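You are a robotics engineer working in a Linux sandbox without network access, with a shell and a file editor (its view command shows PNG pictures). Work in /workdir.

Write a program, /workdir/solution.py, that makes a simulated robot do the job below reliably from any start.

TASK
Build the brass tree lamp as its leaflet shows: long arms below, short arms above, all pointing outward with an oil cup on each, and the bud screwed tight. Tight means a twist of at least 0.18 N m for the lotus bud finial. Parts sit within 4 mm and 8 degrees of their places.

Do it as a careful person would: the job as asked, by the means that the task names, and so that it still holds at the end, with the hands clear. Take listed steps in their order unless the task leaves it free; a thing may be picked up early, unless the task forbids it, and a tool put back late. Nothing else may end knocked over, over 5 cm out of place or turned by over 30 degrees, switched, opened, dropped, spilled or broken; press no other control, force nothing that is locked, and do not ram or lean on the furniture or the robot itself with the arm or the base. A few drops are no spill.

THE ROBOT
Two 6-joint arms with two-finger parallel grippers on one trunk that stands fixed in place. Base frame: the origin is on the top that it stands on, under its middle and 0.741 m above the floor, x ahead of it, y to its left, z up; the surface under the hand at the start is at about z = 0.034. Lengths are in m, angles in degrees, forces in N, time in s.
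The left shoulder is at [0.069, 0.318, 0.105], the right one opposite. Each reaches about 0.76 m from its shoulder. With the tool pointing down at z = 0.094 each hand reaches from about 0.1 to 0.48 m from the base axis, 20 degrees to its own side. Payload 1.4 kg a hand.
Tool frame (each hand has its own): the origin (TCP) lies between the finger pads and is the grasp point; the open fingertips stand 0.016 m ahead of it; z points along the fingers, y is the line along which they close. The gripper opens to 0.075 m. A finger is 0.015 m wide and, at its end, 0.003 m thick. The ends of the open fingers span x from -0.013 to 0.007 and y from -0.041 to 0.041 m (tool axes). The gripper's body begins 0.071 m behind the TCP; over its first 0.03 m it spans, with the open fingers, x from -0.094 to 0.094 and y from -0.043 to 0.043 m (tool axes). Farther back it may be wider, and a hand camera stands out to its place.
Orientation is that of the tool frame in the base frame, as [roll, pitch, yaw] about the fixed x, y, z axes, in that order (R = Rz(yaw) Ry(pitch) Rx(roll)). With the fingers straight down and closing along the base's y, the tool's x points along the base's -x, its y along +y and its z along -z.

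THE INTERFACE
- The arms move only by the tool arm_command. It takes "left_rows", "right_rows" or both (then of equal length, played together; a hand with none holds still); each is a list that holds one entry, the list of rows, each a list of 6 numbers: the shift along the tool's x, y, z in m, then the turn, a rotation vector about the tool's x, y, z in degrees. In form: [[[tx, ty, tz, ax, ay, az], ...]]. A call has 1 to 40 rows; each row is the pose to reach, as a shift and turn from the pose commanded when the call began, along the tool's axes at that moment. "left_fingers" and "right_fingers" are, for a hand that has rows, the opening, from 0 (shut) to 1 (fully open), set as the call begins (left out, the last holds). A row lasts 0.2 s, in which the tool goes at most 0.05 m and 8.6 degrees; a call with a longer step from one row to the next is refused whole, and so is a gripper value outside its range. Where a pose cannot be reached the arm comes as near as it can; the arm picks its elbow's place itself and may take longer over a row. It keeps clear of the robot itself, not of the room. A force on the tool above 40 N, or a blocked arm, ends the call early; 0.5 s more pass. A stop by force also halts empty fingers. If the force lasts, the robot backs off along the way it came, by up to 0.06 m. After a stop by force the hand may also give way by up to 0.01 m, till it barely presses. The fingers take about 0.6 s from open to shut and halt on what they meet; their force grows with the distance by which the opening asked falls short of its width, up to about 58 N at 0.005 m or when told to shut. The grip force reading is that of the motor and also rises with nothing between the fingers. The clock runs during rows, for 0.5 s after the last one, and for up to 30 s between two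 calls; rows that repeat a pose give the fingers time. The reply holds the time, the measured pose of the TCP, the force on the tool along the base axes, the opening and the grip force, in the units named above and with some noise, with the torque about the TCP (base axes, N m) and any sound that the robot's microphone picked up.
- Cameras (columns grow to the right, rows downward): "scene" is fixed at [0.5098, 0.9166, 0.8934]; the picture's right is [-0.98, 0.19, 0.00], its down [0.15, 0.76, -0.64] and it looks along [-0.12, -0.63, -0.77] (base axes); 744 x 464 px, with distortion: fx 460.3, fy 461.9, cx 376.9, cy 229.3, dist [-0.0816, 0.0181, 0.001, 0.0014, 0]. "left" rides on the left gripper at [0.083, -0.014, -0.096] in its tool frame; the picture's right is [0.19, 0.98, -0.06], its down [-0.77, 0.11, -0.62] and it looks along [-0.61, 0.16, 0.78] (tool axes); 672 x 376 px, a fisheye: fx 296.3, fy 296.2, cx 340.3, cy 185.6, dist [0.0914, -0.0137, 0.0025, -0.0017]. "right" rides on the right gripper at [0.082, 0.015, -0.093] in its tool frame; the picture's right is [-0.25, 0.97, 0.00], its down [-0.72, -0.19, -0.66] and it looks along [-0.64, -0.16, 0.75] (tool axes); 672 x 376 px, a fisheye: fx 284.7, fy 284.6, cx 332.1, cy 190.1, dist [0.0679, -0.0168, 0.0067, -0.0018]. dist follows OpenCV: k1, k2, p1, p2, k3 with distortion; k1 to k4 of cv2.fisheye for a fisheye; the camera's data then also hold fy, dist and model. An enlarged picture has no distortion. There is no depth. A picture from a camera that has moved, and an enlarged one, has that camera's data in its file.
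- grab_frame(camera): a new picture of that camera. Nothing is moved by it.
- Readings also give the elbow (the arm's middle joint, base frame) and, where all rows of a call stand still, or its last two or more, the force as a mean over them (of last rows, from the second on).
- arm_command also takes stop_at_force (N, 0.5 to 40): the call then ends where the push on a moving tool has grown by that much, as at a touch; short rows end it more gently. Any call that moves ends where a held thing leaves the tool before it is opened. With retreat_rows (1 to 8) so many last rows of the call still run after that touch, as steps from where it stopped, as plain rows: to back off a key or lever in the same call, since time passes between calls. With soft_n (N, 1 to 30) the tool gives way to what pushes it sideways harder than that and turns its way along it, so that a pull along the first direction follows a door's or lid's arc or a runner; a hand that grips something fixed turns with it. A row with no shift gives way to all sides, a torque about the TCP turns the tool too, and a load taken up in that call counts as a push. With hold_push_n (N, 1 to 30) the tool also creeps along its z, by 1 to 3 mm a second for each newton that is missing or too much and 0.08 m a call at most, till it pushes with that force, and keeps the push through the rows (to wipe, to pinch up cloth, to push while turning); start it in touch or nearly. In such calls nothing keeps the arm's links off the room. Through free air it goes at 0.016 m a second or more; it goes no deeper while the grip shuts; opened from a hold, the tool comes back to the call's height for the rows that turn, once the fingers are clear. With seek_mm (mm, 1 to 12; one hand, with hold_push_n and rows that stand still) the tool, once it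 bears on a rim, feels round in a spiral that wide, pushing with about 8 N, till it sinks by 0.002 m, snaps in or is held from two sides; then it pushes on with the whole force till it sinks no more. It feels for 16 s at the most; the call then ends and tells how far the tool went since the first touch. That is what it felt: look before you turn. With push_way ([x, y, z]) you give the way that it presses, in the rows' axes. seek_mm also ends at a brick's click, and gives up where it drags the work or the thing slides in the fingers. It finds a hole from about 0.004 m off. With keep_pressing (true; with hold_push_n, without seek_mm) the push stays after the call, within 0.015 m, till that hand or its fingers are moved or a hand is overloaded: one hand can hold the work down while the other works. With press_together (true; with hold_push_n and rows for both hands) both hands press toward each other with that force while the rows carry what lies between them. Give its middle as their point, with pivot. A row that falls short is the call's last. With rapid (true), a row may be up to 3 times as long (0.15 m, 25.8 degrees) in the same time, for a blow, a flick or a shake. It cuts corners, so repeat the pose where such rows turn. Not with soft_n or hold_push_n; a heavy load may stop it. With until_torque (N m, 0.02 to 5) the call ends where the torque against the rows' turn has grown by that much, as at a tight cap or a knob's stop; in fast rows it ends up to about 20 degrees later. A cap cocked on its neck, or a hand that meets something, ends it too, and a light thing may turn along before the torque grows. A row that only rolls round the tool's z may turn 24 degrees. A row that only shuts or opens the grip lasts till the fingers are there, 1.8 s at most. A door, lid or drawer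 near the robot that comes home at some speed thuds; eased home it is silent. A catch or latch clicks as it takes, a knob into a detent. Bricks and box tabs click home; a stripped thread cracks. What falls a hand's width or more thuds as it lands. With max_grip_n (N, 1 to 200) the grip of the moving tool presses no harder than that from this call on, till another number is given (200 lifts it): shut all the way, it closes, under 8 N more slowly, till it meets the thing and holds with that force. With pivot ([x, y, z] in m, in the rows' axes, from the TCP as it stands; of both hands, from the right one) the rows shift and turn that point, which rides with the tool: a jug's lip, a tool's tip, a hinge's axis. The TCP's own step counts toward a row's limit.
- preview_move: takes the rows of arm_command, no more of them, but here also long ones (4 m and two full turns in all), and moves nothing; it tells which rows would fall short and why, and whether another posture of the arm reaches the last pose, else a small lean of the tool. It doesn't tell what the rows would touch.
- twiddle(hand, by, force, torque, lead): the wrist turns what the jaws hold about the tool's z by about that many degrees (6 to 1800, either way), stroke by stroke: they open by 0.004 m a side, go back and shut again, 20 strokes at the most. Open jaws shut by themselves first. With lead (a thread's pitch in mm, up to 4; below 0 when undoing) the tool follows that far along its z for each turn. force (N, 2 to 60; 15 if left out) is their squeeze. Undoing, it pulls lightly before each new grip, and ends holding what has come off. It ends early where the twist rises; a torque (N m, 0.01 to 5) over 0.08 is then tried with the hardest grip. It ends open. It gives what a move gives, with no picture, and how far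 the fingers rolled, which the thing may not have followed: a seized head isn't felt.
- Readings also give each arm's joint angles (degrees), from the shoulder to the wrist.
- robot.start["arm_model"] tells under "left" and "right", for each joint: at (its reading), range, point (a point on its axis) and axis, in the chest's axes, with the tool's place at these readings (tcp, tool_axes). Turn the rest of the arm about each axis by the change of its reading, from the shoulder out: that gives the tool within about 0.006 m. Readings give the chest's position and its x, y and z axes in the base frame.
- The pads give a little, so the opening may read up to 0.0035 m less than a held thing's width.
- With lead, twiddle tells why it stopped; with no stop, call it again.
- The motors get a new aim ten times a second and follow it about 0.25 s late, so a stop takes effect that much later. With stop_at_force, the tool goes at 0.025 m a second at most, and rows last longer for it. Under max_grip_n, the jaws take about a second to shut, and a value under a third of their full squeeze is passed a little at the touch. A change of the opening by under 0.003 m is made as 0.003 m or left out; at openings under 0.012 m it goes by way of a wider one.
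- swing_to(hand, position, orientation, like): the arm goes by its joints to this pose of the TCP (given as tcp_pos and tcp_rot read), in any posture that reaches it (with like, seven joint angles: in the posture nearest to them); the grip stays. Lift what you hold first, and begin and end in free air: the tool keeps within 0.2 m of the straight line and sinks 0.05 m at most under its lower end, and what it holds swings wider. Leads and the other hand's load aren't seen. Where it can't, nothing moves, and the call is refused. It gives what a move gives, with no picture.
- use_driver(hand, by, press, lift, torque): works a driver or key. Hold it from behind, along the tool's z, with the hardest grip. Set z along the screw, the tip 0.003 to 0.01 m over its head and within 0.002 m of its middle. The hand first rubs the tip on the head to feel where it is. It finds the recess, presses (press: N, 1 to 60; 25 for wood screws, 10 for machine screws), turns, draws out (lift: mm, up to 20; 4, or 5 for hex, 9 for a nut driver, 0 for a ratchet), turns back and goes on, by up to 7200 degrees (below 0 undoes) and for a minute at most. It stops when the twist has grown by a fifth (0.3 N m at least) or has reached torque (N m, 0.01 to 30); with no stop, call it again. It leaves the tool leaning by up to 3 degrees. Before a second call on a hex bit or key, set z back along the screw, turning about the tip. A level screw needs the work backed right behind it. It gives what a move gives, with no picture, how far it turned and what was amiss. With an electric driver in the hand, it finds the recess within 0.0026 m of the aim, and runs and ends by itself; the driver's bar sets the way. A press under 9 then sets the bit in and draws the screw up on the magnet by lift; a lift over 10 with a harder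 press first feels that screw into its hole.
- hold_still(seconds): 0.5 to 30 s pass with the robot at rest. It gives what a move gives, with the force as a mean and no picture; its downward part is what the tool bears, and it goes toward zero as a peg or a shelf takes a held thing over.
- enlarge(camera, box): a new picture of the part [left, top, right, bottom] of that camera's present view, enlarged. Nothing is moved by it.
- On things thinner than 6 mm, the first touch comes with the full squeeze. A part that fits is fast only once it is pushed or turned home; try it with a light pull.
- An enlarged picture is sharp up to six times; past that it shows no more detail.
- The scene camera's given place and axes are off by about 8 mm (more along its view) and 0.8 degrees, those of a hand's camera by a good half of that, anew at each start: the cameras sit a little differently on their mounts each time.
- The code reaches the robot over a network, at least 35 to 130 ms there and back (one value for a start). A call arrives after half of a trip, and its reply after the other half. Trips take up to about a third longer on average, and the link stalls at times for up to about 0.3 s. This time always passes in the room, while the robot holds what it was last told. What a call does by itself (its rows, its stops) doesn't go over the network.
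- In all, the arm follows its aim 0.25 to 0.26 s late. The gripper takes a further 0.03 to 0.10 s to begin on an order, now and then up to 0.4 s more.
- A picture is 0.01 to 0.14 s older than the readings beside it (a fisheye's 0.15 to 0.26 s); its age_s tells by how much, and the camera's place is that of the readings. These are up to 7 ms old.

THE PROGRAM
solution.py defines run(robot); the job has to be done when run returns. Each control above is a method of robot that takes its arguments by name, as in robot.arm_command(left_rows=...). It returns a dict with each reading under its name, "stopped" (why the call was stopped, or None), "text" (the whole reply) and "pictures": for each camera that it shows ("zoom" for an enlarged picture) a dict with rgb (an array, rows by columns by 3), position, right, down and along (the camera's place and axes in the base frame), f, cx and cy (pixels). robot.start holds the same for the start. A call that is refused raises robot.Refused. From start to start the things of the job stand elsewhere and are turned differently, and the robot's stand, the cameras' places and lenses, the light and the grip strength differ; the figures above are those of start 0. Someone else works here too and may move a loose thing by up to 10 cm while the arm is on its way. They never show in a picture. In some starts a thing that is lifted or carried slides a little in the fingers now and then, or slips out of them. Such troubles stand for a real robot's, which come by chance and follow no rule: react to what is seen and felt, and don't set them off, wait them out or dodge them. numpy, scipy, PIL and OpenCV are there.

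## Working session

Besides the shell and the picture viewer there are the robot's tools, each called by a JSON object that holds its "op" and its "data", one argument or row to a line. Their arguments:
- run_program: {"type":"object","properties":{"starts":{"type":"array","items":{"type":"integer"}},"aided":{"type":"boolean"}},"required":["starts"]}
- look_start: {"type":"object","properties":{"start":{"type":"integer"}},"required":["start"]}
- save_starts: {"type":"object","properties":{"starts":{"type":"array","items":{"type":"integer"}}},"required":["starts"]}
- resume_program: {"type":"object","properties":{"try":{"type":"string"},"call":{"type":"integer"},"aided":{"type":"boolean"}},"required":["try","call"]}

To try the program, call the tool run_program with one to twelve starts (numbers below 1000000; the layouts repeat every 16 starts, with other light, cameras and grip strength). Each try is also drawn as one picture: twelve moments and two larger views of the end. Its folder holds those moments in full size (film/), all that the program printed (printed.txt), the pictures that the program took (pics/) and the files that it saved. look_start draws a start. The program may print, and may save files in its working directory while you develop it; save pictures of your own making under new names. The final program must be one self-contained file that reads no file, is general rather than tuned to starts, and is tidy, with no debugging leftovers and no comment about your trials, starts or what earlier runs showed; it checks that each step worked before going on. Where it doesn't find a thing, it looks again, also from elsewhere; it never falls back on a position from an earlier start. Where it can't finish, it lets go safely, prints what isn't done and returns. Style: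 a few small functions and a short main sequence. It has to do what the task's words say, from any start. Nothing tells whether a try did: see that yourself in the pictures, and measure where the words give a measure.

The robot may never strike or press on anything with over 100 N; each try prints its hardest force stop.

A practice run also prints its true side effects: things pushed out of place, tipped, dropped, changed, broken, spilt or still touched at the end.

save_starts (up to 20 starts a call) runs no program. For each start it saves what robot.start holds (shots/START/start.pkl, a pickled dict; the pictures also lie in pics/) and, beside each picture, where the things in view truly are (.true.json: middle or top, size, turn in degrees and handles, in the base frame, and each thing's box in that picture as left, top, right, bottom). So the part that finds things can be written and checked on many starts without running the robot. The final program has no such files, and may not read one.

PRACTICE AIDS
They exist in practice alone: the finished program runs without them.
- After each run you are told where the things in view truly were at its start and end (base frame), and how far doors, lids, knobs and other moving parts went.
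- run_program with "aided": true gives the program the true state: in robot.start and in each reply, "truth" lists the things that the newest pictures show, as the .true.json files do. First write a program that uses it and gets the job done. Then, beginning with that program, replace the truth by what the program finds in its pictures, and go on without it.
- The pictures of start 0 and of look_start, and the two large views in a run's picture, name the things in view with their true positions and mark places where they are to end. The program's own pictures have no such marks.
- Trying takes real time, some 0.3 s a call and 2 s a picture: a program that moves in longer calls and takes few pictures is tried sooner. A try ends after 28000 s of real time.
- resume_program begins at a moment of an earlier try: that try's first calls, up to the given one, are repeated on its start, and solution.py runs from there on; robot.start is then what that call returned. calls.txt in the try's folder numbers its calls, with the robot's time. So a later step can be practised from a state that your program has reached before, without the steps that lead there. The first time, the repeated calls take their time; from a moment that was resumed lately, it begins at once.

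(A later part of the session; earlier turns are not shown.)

{"op": "run_program", "data": {
  "starts": [79,83,88,89,118]
}}

```text
start 79: the program ran to its end; ended at 2324 s after 1208 calls; force stops 0; side effects: none; picture: runs/054_start79/film.png
truly, at the start (base frame, m): lamp foot middle [0.411, 0.203, 0.094], turned -132.0 degrees; large cross middle [0.306, 0.426, 0.008], turned 66.0 degrees; long lamp arm middle [0.708, 0.552, 0.005], turned -49.0 degrees; oil cup middle [0.518, 0.02, 0.013], turned -113.0 degrees; long lamp arm middle [0.627, 0.131, 0.005], turned -37.0 degrees; oil cup middle [0.506, 0.336, 0.013], turned -162.0 degrees; long lamp arm middle [0.641, 0.304, 0.03], turned 18.0 degrees; oil cup middle [0.379, 0.329, 0.013], turned 163.0 degrees; long lamp arm middle [0.298, 0.182, 0.005], turned -43.0 degrees; oil cup middle [0.54, 0.479, 0.013], turned -110.0 degrees; small cross middle [0.439, -0.059, 0.008], turned 150.0 degrees; short lamp arm middle [0.196, 0.086, 0.005], turned 97.0 degrees; oil cup middle [0.285, 0.072, 0.013], turned -41.0 degrees; short lamp arm middle [0.184, -0.129, 0.005], turned 128.0 degrees; oil cup middle [0.436, 0.048, 0.013], turned 10.0 degrees; short lamp arm middle [0.278, 0.245, 0.005], turned 150.0 degrees
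truly, at the end (base frame, m): lamp foot middle [0.412, 0.206, 0.094], turned -132.0 degrees; large cross middle [0.412, 0.206, 0.078], turned -43.0 degrees; long lamp arm middle [0.361, 0.254, 0.098], turned 137.0 degrees; oil cup middle [0.41, 0.283, 0.221], turned -141.0 degrees; long lamp arm middle [0.464, 0.158, 0.098], turned -43.0 degrees; oil cup middle [0.416, 0.129, 0.221], turned -121.0 degrees; long lamp arm middle [0.46, 0.257, 0.098], turned 47.0 degrees; oil cup middle [0.49, 0.21, 0.221], turned -159.0 degrees; long lamp arm middle [0.365, 0.155, 0.098], turned -133.0 degrees; oil cup middle [0.496, 0.127, 0.133], turned -155.0 degrees; small cross middle [0.413, 0.206, 0.165], turned -87.0 degrees; short lamp arm middle [0.41, 0.256, 0.186], turned 93.0 degrees; oil cup middle [0.334, 0.121, 0.133], turned -18.0 degrees; short lamp arm middle [0.462, 0.208, 0.186], turned 3.0 degrees; oil cup middle [0.328, 0.285, 0.133], turned -8.0 degrees; short lamp arm middle [0.363, 0.203, 0.186], turned -177.0 degrees
The lamp is built, and the bud bore 0.40 N m.

start 83: the program ran to its end; ended at 2486 s after 1269 calls; force stops 0; side effects: none; picture: runs/054_start83/film.png
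truly, at the start (base frame, m): lamp foot middle [0.242, 0.347, 0.084], turned 81.0 degrees; large cross middle [0.605, 0.138, 0.008], turned -127.0 degrees; long lamp arm middle [0.723, 0.448, 0.005], turned 13.0 degrees; oil cup middle [0.327, 0.168, 0.012], turned 11.0 degrees; long lamp arm middle [0.663, 0.546, 0.005], turned 178.0 degrees; oil cup middle [0.188, 0.171, 0.012], turned -67.0 degrees; long lamp arm middle [0.44, 0.241, 0.005], turned -81.0 degrees; oil cup middle [0.521, 0.34, 0.012], turned -175.0 degrees; long lamp arm middle [0.478, 0.429, 0.005], turned 2.0 degrees; oil cup middle [0.547, 0.526, 0.012], turned -27.0 degrees; small cross middle [0.392, 0.103, 0.008], turned -142.0 degrees; short lamp arm middle [0.278, 0.108, 0.005], turned 138.0 degrees; oil cup middle [0.773, 0.253, 0.012], turned 96.0 degrees; short lamp arm middle [0.482, 0.258, 0.005], turned -63.0 degrees; oil cup middle [0.496, 0.155, 0.012], turned -85.0 degrees; short lamp arm middle [0.439, -0.051, 0.005], turned 152.0 degrees
truly, at the end (base frame, m): lamp foot middle [0.327, 0.273, 0.084], turned 90.0 degrees; large cross middle [0.327, 0.273, 0.07], turned -93.0 degrees; long lamp arm middle [0.323, 0.211, 0.088], turned -93.0 degrees; oil cup middle [0.321, 0.171, 0.12], turned 9.0 degrees; long lamp arm middle [0.331, 0.336, 0.088], turned 87.0 degrees; oil cup middle [0.28, 0.324, 0.198], turned -71.0 degrees; long lamp arm middle [0.265, 0.277, 0.088], turned 177.0 degrees; oil cup middle [0.377, 0.321, 0.198], turned -128.0 degrees; long lamp arm middle [0.39, 0.27, 0.088], turned -3.0 degrees; oil cup middle [0.334, 0.376, 0.12], turned -40.0 degrees; small cross middle [0.327, 0.273, 0.148], turned 134.0 degrees; short lamp arm middle [0.359, 0.304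, 0.166], turned 44.0 degrees; oil cup middle [0.374, 0.223, 0.198], turned 136.0 degrees; short lamp arm middle [0.295, 0.243, 0.166], turned -136.0 degrees; oil cup middle [0.43, 0.267, 0.12], turned -82.0 degrees; short lamp arm middle [0.297, 0.306, 0.166], turned 134.0 degrees
The lamp is built, and the bud bore 0.40 N m.

start 88: the program ran to its end; ended at 3030 s after 1565 calls; force stops 0; side effects: none; picture: runs/054_start88/film.png
truly, at the start (base frame, m): lamp foot middle [0.378, 0.232, 0.084], turned -116.0 degrees; large cross middle [0.48, 0.348, 0.002], turned 120.0 degrees; long lamp arm middle [0.817, 0.341, -0.001], turned -128.0 degrees; oil cup middle [0.187, 0.162, 0.007], turned 45.0 degrees; long lamp arm middle [0.643, 0.351, 0.026], turned -36.0 degrees; oil cup middle [0.42, 0.635, 0.007], turned 148.0 degrees; long lamp arm middle [0.45, 0.436, -0.001], turned -8.0 degrees; oil cup middle [0.595, 0.558, 0.007], turned 4.0 degrees; long lamp arm middle [0.605, 0.202, -0.001], turned 158.0 degrees; oil cup middle [0.661, 0.53, 0.007], turned 120.0 degrees; small cross middle [0.52, 0.156, 0.002], turned 75.0 degrees; short lamp arm middle [0.168, -0.163, -0.001], turned 144.0 degrees; oil cup middle [0.461, 0.104, 0.007], turned 81.0 degrees; short lamp arm middle [0.354, -0.148, -0.001], turned -89.0 degrees; oil cup middle [0.226, 0.243, 0.007], turned -168.0 degrees; short lamp arm middle [0.176, -0.042, -0.001], turned 125.0 degrees
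truly, at the end (base frame, m): lamp foot middle [0.379, 0.236, 0.084], turned -116.0 degrees; large cross middle [0.379, 0.236, 0.069], turned 153.0 degrees; long lamp arm middle [0.409, 0.296, 0.088], turned 63.0 degrees; oil cup middle [0.401, 0.166, 0.205], turned 26.0 degrees; long lamp arm middle [0.438, 0.206, 0.088], turned -27.0 degrees; oil cup middle [0.429, 0.334, 0.122], turned 104.0 degrees; long lamp arm middle [0.319, 0.267, 0.088], turned 153.0 degrees; oil cup middle [0.477, 0.186, 0.122], turned -45.0 degrees; long lamp arm middle [0.349, 0.177, 0.088], turned -117.0 degrees; oil cup middle [0.357, 0.306, 0.205], turned 74.0 degrees; small cross middle [0.378, 0.236, 0.152], turned -162.0 degrees; short lamp arm middle [0.364, 0.281, 0.172], turned 108.0 degrees; oil cup middle [0.329, 0.138, 0.122], turned 71.0 degrees; short lamp arm middle [0.393, 0.191, 0.172], turned -72.0 degrees; oil cup middle [0.309, 0.214, 0.205], turned -178.0 degrees; short lamp arm middle [0.333, 0.222, 0.171], turned -162.0 degrees
Setback: no grip brings the short arm to its place
Setback: no grip brings the short arm to its place
The lamp is built, and the bud bore 0.34 N m.

start 89: the program ran to its end; ended at 2236 s after 1174 calls; force stops 0; side effects: none; picture: runs/054_start89/film.png
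truly, at the start (base frame, m): lamp foot middle [0.38, 0.18, 0.08], turned -124.0 degrees; large cross middle [0.37, 0.352, 0.003], turned -83.0 degrees; long lamp arm middle [0.594, 0.393, 0.0], turned 16.0 degrees; oil cup middle [0.549, 0.105, 0.008], turned -135.0 degrees; long lamp arm middle [0.445, 0.52, 0.0], turned 162.0 degrees; oil cup middle [0.32, 0.41, 0.008], turned -20.0 degrees; long lamp arm middle [0.748, 0.326, 0.0], turned -54.0 degrees; oil cup middle [0.615, 0.529, 0.008], turned 43.0 degrees; long lamp arm middle [0.673, 0.182, 0.0], turned -169.0 degrees; oil cup middle [0.438, 0.275, 0.008], turned 124.0 degrees; small cross middle [0.27, 0.092, 0.003], turned -173.0 degrees; short lamp arm middle [0.096, -0.157, 0.001], turned -6.0 degrees; oil cup middle [0.284, 0.277, 0.008], turned 62.0 degrees; short lamp arm middle [0.463, -0.042, 0.001], turned -16.0 degrees; oil cup middle [0.051, 0.143, 0.008], turned -137.0 degrees; short lamp arm middle [0.34, -0.121, 0.001], turned 40.0 degrees
truly, at the end (base frame, m): lamp foot middle [0.38, 0.184, 0.08], turned -123.0 degrees; large cross middle [0.38, 0.184, 0.066], turned -124.0 degrees; long lamp arm middle [0.432, 0.149, 0.084], turned -34.0 degrees; oil cup middle [0.447, 0.197, 0.193], turned -72.0 degrees; long lamp arm middle [0.346, 0.132, 0.084], turned -124.0 degrees; oil cup middle [0.394, 0.117, 0.193], turned -22.0 degrees; long lamp arm middle [0.415, 0.236, 0.084], turned 56.0 degrees; oil cup middle [0.465, 0.127, 0.115], turned 31.0 degrees; long lamp arm middle [0.328, 0.218, 0.084], turned 146.0 degrees; oil cup middle [0.437, 0.269, 0.115], turned 155.0 degrees; small cross middle [0.38, 0.184, 0.143], turned -168.0 degrees; short lamp arm middle [0.389, 0.14, 0.161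], turned -78.0 degrees; oil cup middle [0.367, 0.251, 0.193], turned 137.0 degrees; short lamp arm middle [0.423, 0.193, 0.161], turned 12.0 degrees; oil cup middle [0.314, 0.17, 0.193], turned 79.0 degrees; short lamp arm middle [0.371, 0.227, 0.161], turned 102.0 degrees
The lamp is built, and the bud bore 0.35 N m.

start 118: the program ran to its end; ended at 2968 s after 1472 calls; force stops 2, the hardest at 53 N; side effects: none; picture: runs/054_start118/film.png
truly, at the start (base frame, m): lamp foot middle [0.257, 0.356, 0.085], turned 64.0 degrees; large cross middle [0.472, 0.185, 0.004], turned -3.0 degrees; long lamp arm middle [0.514, 0.472, 0.001], turned -81.0 degrees; oil cup middle [0.56, 0.334, 0.009], turned 103.0 degrees; long lamp arm middle [0.824, 0.425, 0.001], turned -100.0 degrees; oil cup middle [0.41, 0.221, 0.009], turned -64.0 degrees; long lamp arm middle [0.581, 0.249, 0.024], turned -23.0 degrees; oil cup middle [0.575, 0.565, 0.009], turned 162.0 degrees; long lamp arm middle [0.547, 0.065, 0.001], turned -58.0 degrees; oil cup middle [0.743, 0.464, 0.009], turned -140.0 degrees; small cross middle [0.368, 0.455, 0.004], turned -130.0 degrees; short lamp arm middle [0.212, 0.19, 0.001], turned 174.0 degrees; oil cup middle [0.395, 0.068, 0.009], turned -39.0 degrees; short lamp arm middle [0.412, -0.107, 0.001], turned 113.0 degrees; oil cup middle [0.151, 0.241, 0.009], turned -114.0 degrees; short lamp arm middle [0.169, -0.025, 0.001], turned -130.0 degrees
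truly, at the end (base frame, m): lamp foot middle [0.342, 0.246, 0.085], turned 103.0 degrees; large cross middle [0.342, 0.246, 0.07], turned 103.0 degrees; long lamp arm middle [0.277, 0.231, 0.09], turned -167.0 degrees; oil cup middle [0.317, 0.353, 0.123], turned 128.0 degrees; long lamp arm middle [0.327, 0.311, 0.09], turned 103.0 degrees; oil cup middle [0.283, 0.288, 0.207], turned 38.0 degrees; long lamp arm middle [0.356, 0.181, 0.09], turned -77.0 degrees; oil cup middle [0.448, 0.269, 0.123], turned 131.0 degrees; long lamp arm middle [0.407, 0.26, 0.09], turned 13.0 degrees; oil cup middle [0.366, 0.138, 0.123], turned 133.0 degrees; small cross middle [0.342, 0.246, 0.153], turned -125.0 degrees; short lamp arm middle [0.369, 0.284, 0.173], turned 55.0 degrees; oil cup middle [0.3, 0.186, 0.207], turned -111.0 degrees; short lamp arm middle [0.381, 0.218, 0.173], turned -35.0 degrees; oil cup middle [0.402, 0.203, 0.207], turned -107.0 degrees; short lamp arm middle [0.315, 0.207, 0.173], turned -125.0 degrees
Setback: the left arm was stopped: stopped in row 4 (left hand): the force on the tool passed its limit at 53 N (the readings are from after the stop) (hand on the other arm); the commanded pose is now the measured one
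Setback: the right arm was stopped: stopped in row 3 (right hand): the force on the tool passed its limit at 47 N (the readings are from after the stop) (hand on the other arm); the commanded pose is now the measured one
Setback: the large cross is not where it should be
Setback: the large cross is not where it should be
Setback: the left arm was stopped: out of reach
Setback: the cup is not where it should be
The lamp is built, and the bud bore 0.34 N m.
```

```bash
cd /workdir/runs/054_start118; ls | head; ls pics | wc -l; grep -n -i -e "stopped" -e "other arm" calls.txt | cut -c1-250 | head -20; head -5 calls.txt | cut -c1-250
```

```text
calls.txt
film
film.png
pics
printed.txt
solution.py
922
1 0.1 s enlarge
2 1.1 s swing_to
3 2.7 s arm_command
4 5.8 s arm_command
5 6.6 s swing_to
```

View /workdir/runs/054_start118/film.png

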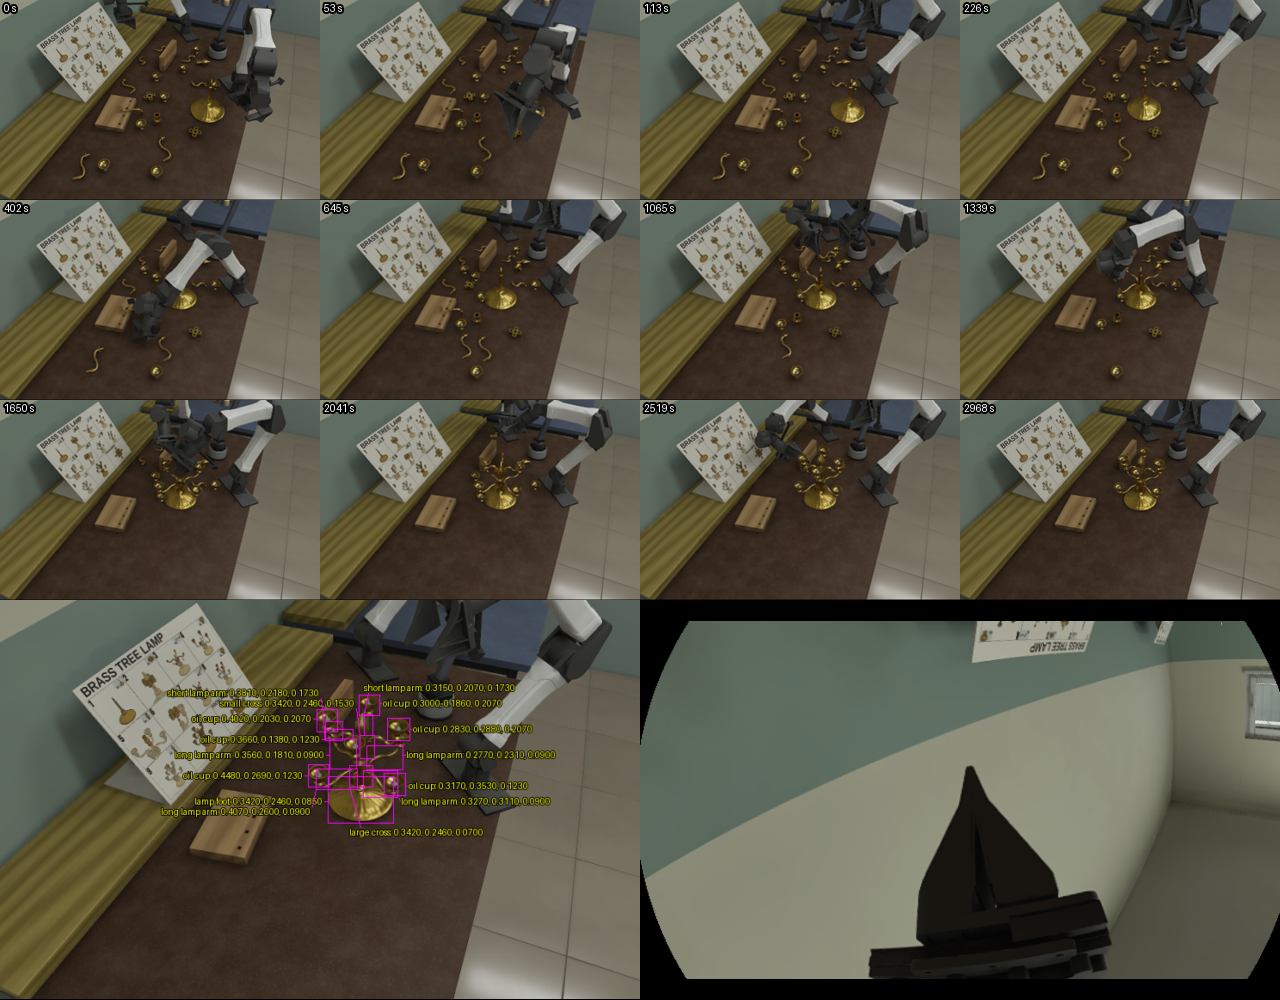

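```bash
cd /workdir; ls -la src; sed -n 1,420p runs/054_start118/calls.txt | awk '{printf "%s:%s:%s ", $1,$2,substr($4,1,1)}' | fold -w 220 | tail -25
```

```text
total 132
drwxr-xr-x  2 agent agent  4096 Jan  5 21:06 .
drwxr-xr-x 19 agent agent  4096 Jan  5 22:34 ..
-rw-r--r--  1 agent agent  2735 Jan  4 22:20 10_geometry.py
-rw-r--r--  1 agent agent 13446 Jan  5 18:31 20_arm.py
-rw-r--r--  1 agent agent  7991 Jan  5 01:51 30_view.py
-rw-r--r--  1 agent agent  5998 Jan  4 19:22 40_calibrate.py
-rw-r--r--  1 agent agent  7694 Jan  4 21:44 50_shapes.py
-rw-r--r--  1 agent agent  6955 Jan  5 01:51 55_fit.py
-rw-r--r--  1 agent agent  8082 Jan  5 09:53 58_find.py
-rw-r--r--  1 agent agent  6872 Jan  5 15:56 60_room.py
-rw-r--r--  1 agent agent  3979 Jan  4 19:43 70_survey.py
-rw-r--r--  1 agent agent  4050 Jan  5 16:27 75_sight.py
-rw-r--r--  1 agent agent 10568 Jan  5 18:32 80_plan.py
-rw-r--r--  1 agent agent  8323 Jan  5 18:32 85_handle.py
-rw-r--r--  1 agent agent 10585 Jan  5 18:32 87_clear.py
-rw-r--r--  1 agent agent  3156 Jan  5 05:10 88_screw.py
-rw-r--r--  1 agent agent  7837 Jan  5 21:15 90_main.py
1:0.1:e 2:1.1:s 3:2.7:a 4:5.8:a 5:6.6:s 6:8.2:a 7:10.7:a 8:15.0:a 9:15.1:e 10:15.3:e 11:15.4:e 12:17.7:a 13:17.8:e 14:17.9:e 15:18.1:e 16:20.1:a 17:20.2:e 18:20.4:e 19:20.5:e 20:23.4:a 21:23.5:e 22:23.6:e 23:23.8:e 24:25
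.9:a 25:26.0:e 26:26.1:e 27:26.2:e 28:28.7:a 29:28.8:e 30:29.0:e 31:29.1:e 32:33.8:a 33:35.1:a 34:35.2:e 35:35.3:e 36:35.4:e 37:37.3:a 38:37.4:e 39:37.6:e 40:37.7:e 41:40.8:a 42:40.9:e 43:41.0:e 44:41.1:e 45:43.2:a 46:43
.3:e 47:43.5:e 48:43.6:e 49:46.5:a 50:46.6:e 51:46.7:e 52:46.9:e 53:50.0:a 54:50.1:e 55:50.2:e 56:50.3:e 57:52.8:a 58:52.9:e 59:53.0:e 60:53.2:e 61:56.7:a 62:60.4:a 63:60.5:e 64:60.7:e 65:60.8:e 66:63.7:a 67:63.8:e 68:63
.9:e 69:64.1:e 70:67.2:a 71:67.3:e 72:67.4:e 73:67.5:e 74:70.8:a 75:70.9:e 76:71.1:e 77:71.2:e 78:74.1:a 79:74.2:e 80:74.3:e 81:74.5:e 82:77.6:a 83:82.2:a 84:83.5:a 85:83.6:e 86:83.7:e 87:83.8:e 88:86.5:a 89:86.6:e 90:86
.8:e 91:86.9:e 92:91.8:a 93:94.0:a 94:95.9:a 95:96.0:e 96:96.1:e 97:96.3:e 98:98.7:a 99:98.8:e 100:99.0:e 101:99.1:e 102:101.8:a 103:101.9:e 104:102.1:e 105:102.2:e 106:105.1:a 107:105.2:e 108:105.3:e 109:105.5:e 110:108
.5:a 111:108.6:e 112:108.8:e 113:108.9:e 114:112.8:a 115:112.9:e 116:113.0:e 117:113.2:e 118:117.5:a 119:148.7:a 120:153.4:a 121:153.5:e 122:157.1:a 123:159.6:a 124:162.0:a 125:163.0:a 126:167.7:a 127:171.3:a 128:174.7:a
 129:175.9:s 130:177.5:a 131:181.6:a 132:185.7:a 133:185.8:e 134:185.9:e 135:186.0:e 136:188.7:a 137:188.8:e 138:189.0:e 139:189.1:e 140:191.0:a 141:191.1:e 142:191.3:e 143:191.4:e 144:196.1:a 145:199.3:a 146:199.5:e 147
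:199.6:e 148:199.7:e 149:202.6:a 150:202.8:e 151:202.9:e 152:203.0:e 153:206.1:a 154:206.2:e 155:206.3:e 156:206.5:e 157:210.5:a 158:225.9:a 159:229.8:a 160:229.9:e 161:233.3:a 162:235.7:a 163:238.2:a 164:240.6:a 165:243
.4:a 166:243.6:e 167:244.8:a 168:248.4:a 169:248.5:e 170:253.4:a 171:256.1:a 172:259.3:a 173:262.1:a 174:263.1:a 175:267.2:a 176:267.3:e 177:298.3:a 178:300.2:a 179:302.6:a 180:302.7:e 181:306.2:a 182:307.2:a 183:311.9:a
 184:313.5:a 185:317.0:a 186:317.8:s 187:321.1:a 188:325.9:a 189:326.1:e 190:326.2:e 191:326.3:e 192:328.8:a 193:328.9:e 194:329.1:e 195:329.2:e 196:331.1:a 197:331.2:e 198:331.3:e 199:331.5:e 200:334.6:a 201:334.7:e 202
:334.8:e 203:334.9:e 204:339.9:a 205:342.1:a 206:342.2:e 207:342.4:e 208:342.5:e 209:344.8:a 210:344.9:e 211:345.0:e 212:345.2:e 213:349.8:a 214:350.9:a 215:381.7:a 216:386.2:a 217:386.3:e 218:389.9:a 219:390.9:a 220:395
.6:a 221:400.2:a 222:401.9:a 223:405.3:a 224:406.2:s 225:409.8:a 226:414.3:a 227:414.4:e 228:414.6:e 229:414.7:e 230:417.4:a 231:417.5:e 232:417.7:e 233:417.8:e 234:419.9:a 235:420.0:e 236:420.1:e 237:420.2:e 238:425.0:a
 239:428.8:a 240:428.9:e 241:429.0:e 242:429.2:e 243:431.5:a 244:431.6:e 245:431.7:e 246:431.8:e 247:436.5:a 248:437.6:a 249:466.7:a 250:470.8:a 251:470.9:e 252:474.5:a 253:477.0:a 254:479.4:a 255:481.9:a 256:482.9:a 257
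:487.6:a 258:492.2:a 259:493.8:a 260:497.2:a 261:498.1:s 262:501.8:a 263:506.5:a 264:506.6:e 265:506.8:e 266:506.9:e 267:508.8:a 268:508.9:e 269:509.0:e 270:509.2:e 271:514.0:a 272:515.2:a 273:515.3:e 274:515.5:e 275:515
.6:e 276:517.9:a 277:518.0:e 278:518.1:e 279:518.3:e 280:520.6:a 281:520.7:e 282:520.8:e 283:521.0:e 284:525.0:a 285:534.4:a 286:537.3:a 287:537.4:e 288:541.1:a 289:543.9:a 290:544.0:e 291:545.8:a 292:549.6:a 293:549.8:e
 294:551.4:a 295:556.1:a 296:557.1:a 297:561.1:a 298:562.4:a 299:562.5:e 300:562.6:e 301:566.2:a 302:568.6:a 303:571.1:a 304:574.0:a 305:579.6:a 306:580.4:a 307:581.5:a 308:582.8:a 309:585.8:a 310:587.4:a 311:589.9:a 312
:591.1:s 313:592.7:a 314:595.6:a 315:596.4:s 316:601.1:a 317:603.5:a 318:603.6:e 319:603.8:e 320:609.9:a 321:611.4:a 322:614.8:a 323:617.2:a 324:619.7:a 325:622.5:a 326:623.6:a 327:627.6:a 328:627.7:e 329:633.1:a 330:636
.6:a 331:641.9:a 332:642.0:e 333:642.1:e 334:642.3:e 335:645.4:a 336:645.5:e 337:645.6:e 338:645.7:e 339:648.4:a 340:648.5:e 341:648.7:e 342:648.8:e 343:653.8:a 344:657.2:a 345:658.8:a 346:659.0:e 347:659.1:e 348:659.2:e
 349:661.3:a 350:661.4:e 351:661.6:e 352:661.7:e 353:666.4:a 354:667.6:a 355:690.2:a 356:690.4:e 357:690.5:e 358:690.6:e 359:693.1:a 360:693.2:e 361:693.4:e 362:693.5:e 363:696.8:a 364:696.9:e 365:697.0:e 366:697.2:e 367
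:701.9:a 368:703.1:a 369:703.2:e 370:703.4:e 371:703.5:e 372:705.8:a 373:705.9:e 374:706.0:e 375:706.2:e 376:710.2:a 377:721.5:a 378:725.6:a 379:725.7:e 380:729.1:a 381:731.6:a 382:734.0:a 383:736.5:a 384:739.3:a 385:739
.4:e 386:740.7:a 387:744.5:a 388:744.6:e 389:745.8:a 390:747.7:a 391:751.0:a 392:751.1:e 393:751.2:e 394:755.0:a 395:757.8:a 396:759.3:a 397:760.1:a 398:761.2:a 399:764.6:a 400:764.7:e 401:764.9:e 402:768.9:a 403:772.5:a
 404:772.7:e 405:772.8:e 406:776.0:a 407:778.4:a 408:780.8:a 409:783.5:a 410:785.9:a 411:788.3:a 412:791.0:a 413:793.6:a 414:796.0:a 415:797.1:a 416:799.5:a 417:802.3:a 418:804.9:a 419:805.9:a 420:808.4:a 
```

```bash
cd /workdir; cat dev/trace.py; cat dev/prelude.py; ls runs/054_start118/pics | grep png | head -150 | tr '\n' ' '; cat runs/054_start118/pics/$(ls runs/054_start118/pics | grep json | sed -n 60p)
```

```text
LOG=open('log.txt','w');T0=time.time();NPIC=[0];NFIT=[0]
def log(*a): print('%4.0f'%(time.time()-T0),*a,file=LOG,flush=True)
_vinit=View.__init__
def vinit(self,hand,picture): _vinit(self,hand,picture);self.picture=picture
View.__init__=vinit
_fit=fit
def pack(t): return (t.kind,t.pose,t.shape.size)
def fit(spreads,views,others=(),sizes=0,at_odds=False):
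    if sys._getframe(1).f_code.co_name=='fit_guess': return _fit(spreads,views,others,sizes)
    pre=[(pack(t),s) for t,s in spreads.items()]
    _fit(spreads,views,others,sizes,at_odds);NFIT[0]+=1
    vs=[dict(name=v.hand.name,rgb=cv2.imencode('.png',v.rgb)[1],f=v.f,centre=v.centre,pose=v.pose,opening=v.opening,other_arm=v.other_arm,hand=(v.hand.mount,v.hand.palm,v.hand.grey,v.hand.table_hue)) for v in views]
    pickle.dump((pre,[(t.pose,t.quality) for t in spreads],[pack(t) for t in others if t not in spreads],vs),open(f'fit{NFIT[0]}.pkl','wb'))
    log(f'  fit{NFIT[0]}',*[f'{t.kind} q{t.quality:.2f} {np.round((t.pose-p[1])[:3,3]*1e3,1)} {np.round(unscrew(t.pose@inv(p[1]))[3:],1)}' for t,(p,_) in zip(spreads,pre)])
def traced(f):
    def g(*a,**k):
        log(f.__name__,*[getattr(x,'name',None) or getattr(x,'kind','') for x in a if hasattr(x,'name') or hasattr(x,'kind')])
        return f(*a,**k)
    return g
for _n in 'pick hand_over insert put_down drag screw_down review_lamp inspect look_about shelve first_look'.split():
    if _n in globals(): globals()[_n]=traced(globals()[_n])
_glide=Hand.glide
def glide(self,*goals,**k):
    _glide(self,*goals,**k);c=sys._getframe(1).f_code.co_name
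    log('    glide',c,np.round((self.pose-goals[-1])[:3,3]*1e3,1),np.round(unscrew(self.pose@inv(goals[-1]))[3:],1),'z%.1f'%(self.pose[2,3]*1e3),'F',self.read('ft_force'),'T',self.read('torque'))
Hand.glide=glide
_sf=Hand.set_fingers
def sf(self,o,**k): _sf(self,o,**k);log('    fingers',self.name,'%.1f -> %.1f'%(o*1e3,self.opening*1e3),self.read('grip_force'),'F',self.read('ft_force'))
Hand.set_fingers=sf
_cmd=Hand.command
def cmd(self,aims,**k):
    try: _cmd(self,aims,**k)
    finally:
        extra=[l for l in self.reply['text'].split('\n') if l and not l.startswith(('left_','right_','time_s','chest','left joints','right joints'))]
        if extra: log('    TEXT',extra,self.q.round(1).tolist(),self.mate.q.round(1).tolist())
Hand.command=cmd
_setback=Setback.__init__
def sbi(self,*a): _setback(self,*a);log('SETBACK',*a)
Setback.__init__=sbi
_work=work;NW=[0,0]
def work(room):
    NW[0]+=1;NW[1]+=room.failures>0
    if room.things: save_state(room,f'state{NW[0]}.pkl')
    log('WORK',NW[0],'t',room.hands[0].reply.get('time_s'),'cpu %.0f'%time.process_time(),'MB',__import__('resource').getrusage(0).ru_maxrss//1024)
    if NW[1]>22 or NW[0]>60: room.failures=99;raise Setback('dev limit')
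    return _work(room)

_rake=rake
def rake(hand,space,poses,force):
    _p=hand.press;t0=(poses[0]@shift(FINGERTIP*Z))[:3,3]
    log('    rake from h %.1f'%((t0[2]-space.room.height)*1e3),np.round((poses[10]-poses[0])[:2,3]*1e3),np.round((poses[-1]-poses[0])[:2,3]*1e3),hand.joints(poses[0]).round(0))
    def p(some,f):
        _p(some,f);T=hand.pose@shift(FINGERTIP*Z);G=some[-1]@shift(FINGERTIP*Z)
        log('      tip',np.round((T[:3,3]-t0)*1e3),'err',np.round((T-G)[:3,3]*1e3,1),np.round(unscrew(T@inv(G))[3:],1),'F',hand.read('ft_force'),'gap %.0f'%(1e3*space.clearance(hand.body(hand.q,0))))
    hand.press=p
    try: _rake(hand,space,poses,force)
    finally: del hand.press
import time,pickle,os,sys
np.set_printoptions(precision=2,suppress=True,linewidth=200)
def restore(robot,f=None):
    c=pickle.load(open(f"/workdir/cache/{f or os.getcwd().split('start')[-1]}.pkl",'rb'))
    if robot.start is None: robot.start=c['start']
    room=Room(robot);room.height,room.ahead,room.edge,room.size=c['height'],c['ahead'],c['edge'],c['size'];room.cruise=OVER_PARTS
    room.shapes={k:s.sized(room.size) for k,s in make_shapes().items()}
    room.things=[Thing(k,room.shapes[k],T) for k,T in c['things']]
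    for h,(e,g,t) in zip(room.hands,c['hands']): h.set_errors(e);h.grey,h.table_hue=g,t
    return room
def rise(room):
    for hand in room.hands:
        hand.anchor();hand.sweep(hand.q + [0, -12, -10, 0, 0, 0]);hand.sweep([hand.q[0], *PARKED[1:]])
    for hand in room.hands: travel(room,hand,PARKED)
def save_state(room,name):
    ix={t:i for i,t in enumerate(room.things)}
    pickle.dump(([(t.kind,t.pose,t.seat and (ix[t.seat[0]],t.seat[1]),t.lost) for t in room.things],[(ix.get(h.load),h.grip,h.opening,h.bracket,h.lens,h.errors,h.grey,h.table_hue) for h in room.hands],(room.height,room.ahead,room.edge,room.size),{k:v for k,v in room.hands[0].reply.items() if k!='pictures'}),open(name,'wb'))
def load_state(robot,path):
    ts,hs,r,reply=pickle.load(open(path,'rb'))
    robot.start=dict(robot.start or reply,pictures={'left':hs[0][4],'right':hs[1][4]})
    room=Room(robot);room.height,room.ahead,room.edge,room.size=r;room.cruise=OVER_PARTS
    room.shapes={k:s.sized(room.size) for k,s in make_shapes().items()}
    room.things=[Thing(t[0],room.shapes[t[0]],t[1]) for t in ts]
    for t,(_,_,s,l) in zip(room.things,ts): t.seat=s and (room.things[s[0]],s[1]);t.lost=l
    for h,(l,h.grip,h.opening,h.bracket,_,e,h.grey,h.table_hue) in zip(room.hands,hs):
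        h.set_errors(e);h.load=None if l is None else room.things[l];h.forget_aim()
        back=(h.bracket@[0,0,-.014,1])[:3]/MM;h.palm=np.vstack([PALM,balls(back,back,21),balls(back,(-15,0,-135),11)])
    return room
000_left.png 000_right.png 000_scene.png 001_zoom.png 011_zoom.png 012_zoom.png 013_zoom.png 015_zoom.png 016_zoom.png 017_zoom.png 020_zoom.png 021_zoom.png 022_zoom.png 024_zoom.png 025_zoom.png 026_zoom.png 029_zoom.png 030_zoom.png 031_zoom.png 033_zoom.png 034_zoom.png 035_zoom.png 039_zoom.png 040_zoom.png 041_zoom.png 043_zoom.png 044_zoom.png 045_zoom.png 048_zoom.png 049_zoom.png 050_zoom.png 052_zoom.png 053_zoom.png 054_zoom.png 057_zoom.png 058_zoom.png 059_zoom.png 061_zoom.png 062_zoom.png 063_zoom.png 066_zoom.png 067_zoom.png 068_zoom.png 072_zoom.png 073_zoom.png 074_zoom.png 076_zoom.png 077_zoom.png 078_zoom.png 081_zoom.png 082_zoom.png 083_zoom.png 085_zoom.png 086_zoom.png 087_zoom.png 090_zoom.png 091_zoom.png 092_zoom.png 097_zoom.png 098_zoom.png 099_zoom.png 1007_zoom.png 1008_zoom.png 1012_zoom.png 1013_zoom.png 101_zoom.png 1021_zoom.png 1022_zoom.png 1025_zoom.png 1026_zoom.png 102_zoom.png 1032_zoom.png 1039_zoom.png 103_zoom.png 1042_zoom.png 1047_zoom.png 1048_zoom.png 1057_zoom.png 1058_zoom.png 1069_zoom.png 1070_zoom.png 1078_zoom.png 1079_zoom.png 1083_zoom.png 1084_zoom.png 108_zoom.png 1092_zoom.png 1093_zoom.png 1099_zoom.png 109_zoom.png 1100_zoom.png 110_zoom.png 1111_zoom.png 1112_zoom.png 1115_zoom.png 1116_zoom.png 1121_zoom.png 1124_zoom.png 1127_zoom.png 1131_zoom.png 1132_zoom.png 113_zoom.png 1140_zoom.png 1141_zoom.png 1144_zoom.png 1145_zoom.png 114_zoom.png 1150_zoom.png 1153_zoom.png 1156_zoom.png 115_zoom.png 1160_zoom.png 1161_zoom.png 1163_zoom.png 1164_zoom.png 1166_zoom.png 1167_zoom.png 1176_zoom.png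 1177_zoom.png 117_zoom.png 1180_zoom.png 1181_zoom.png 1186_zoom.png 118_zoom.png 1190_zoom.png 1193_zoom.png 1199_zoom.png 119_zoom.png 1200_zoom.png 1208_zoom.png 1209_zoom.png 1215_zoom.png 1216_zoom.png 1218_zoom.png 1219_zoom.png 1226_zoom.png 1227_zoom.png 122_zoom.png 1230_zoom.png 1231_zoom.png 1235_zoom.png 1239_zoom.png 123_zoom.png 1242_zoom.png 1247_zoom.png 1248_zoom.png 124_zoom.png 1257_zoom.png 1258_zoom.png 1264_zoom.png {"position": [0.3259, 0.1481, 0.4002], "right": [0.9341, 0.1546, 0.322], "down": [0.1386, -0.9877, 0.0723], "along": [0.3292, -0.0229, -0.944], "f": 465.2, "cx": -65.4, "cy": 530.6, "age_s": 0.164}
```

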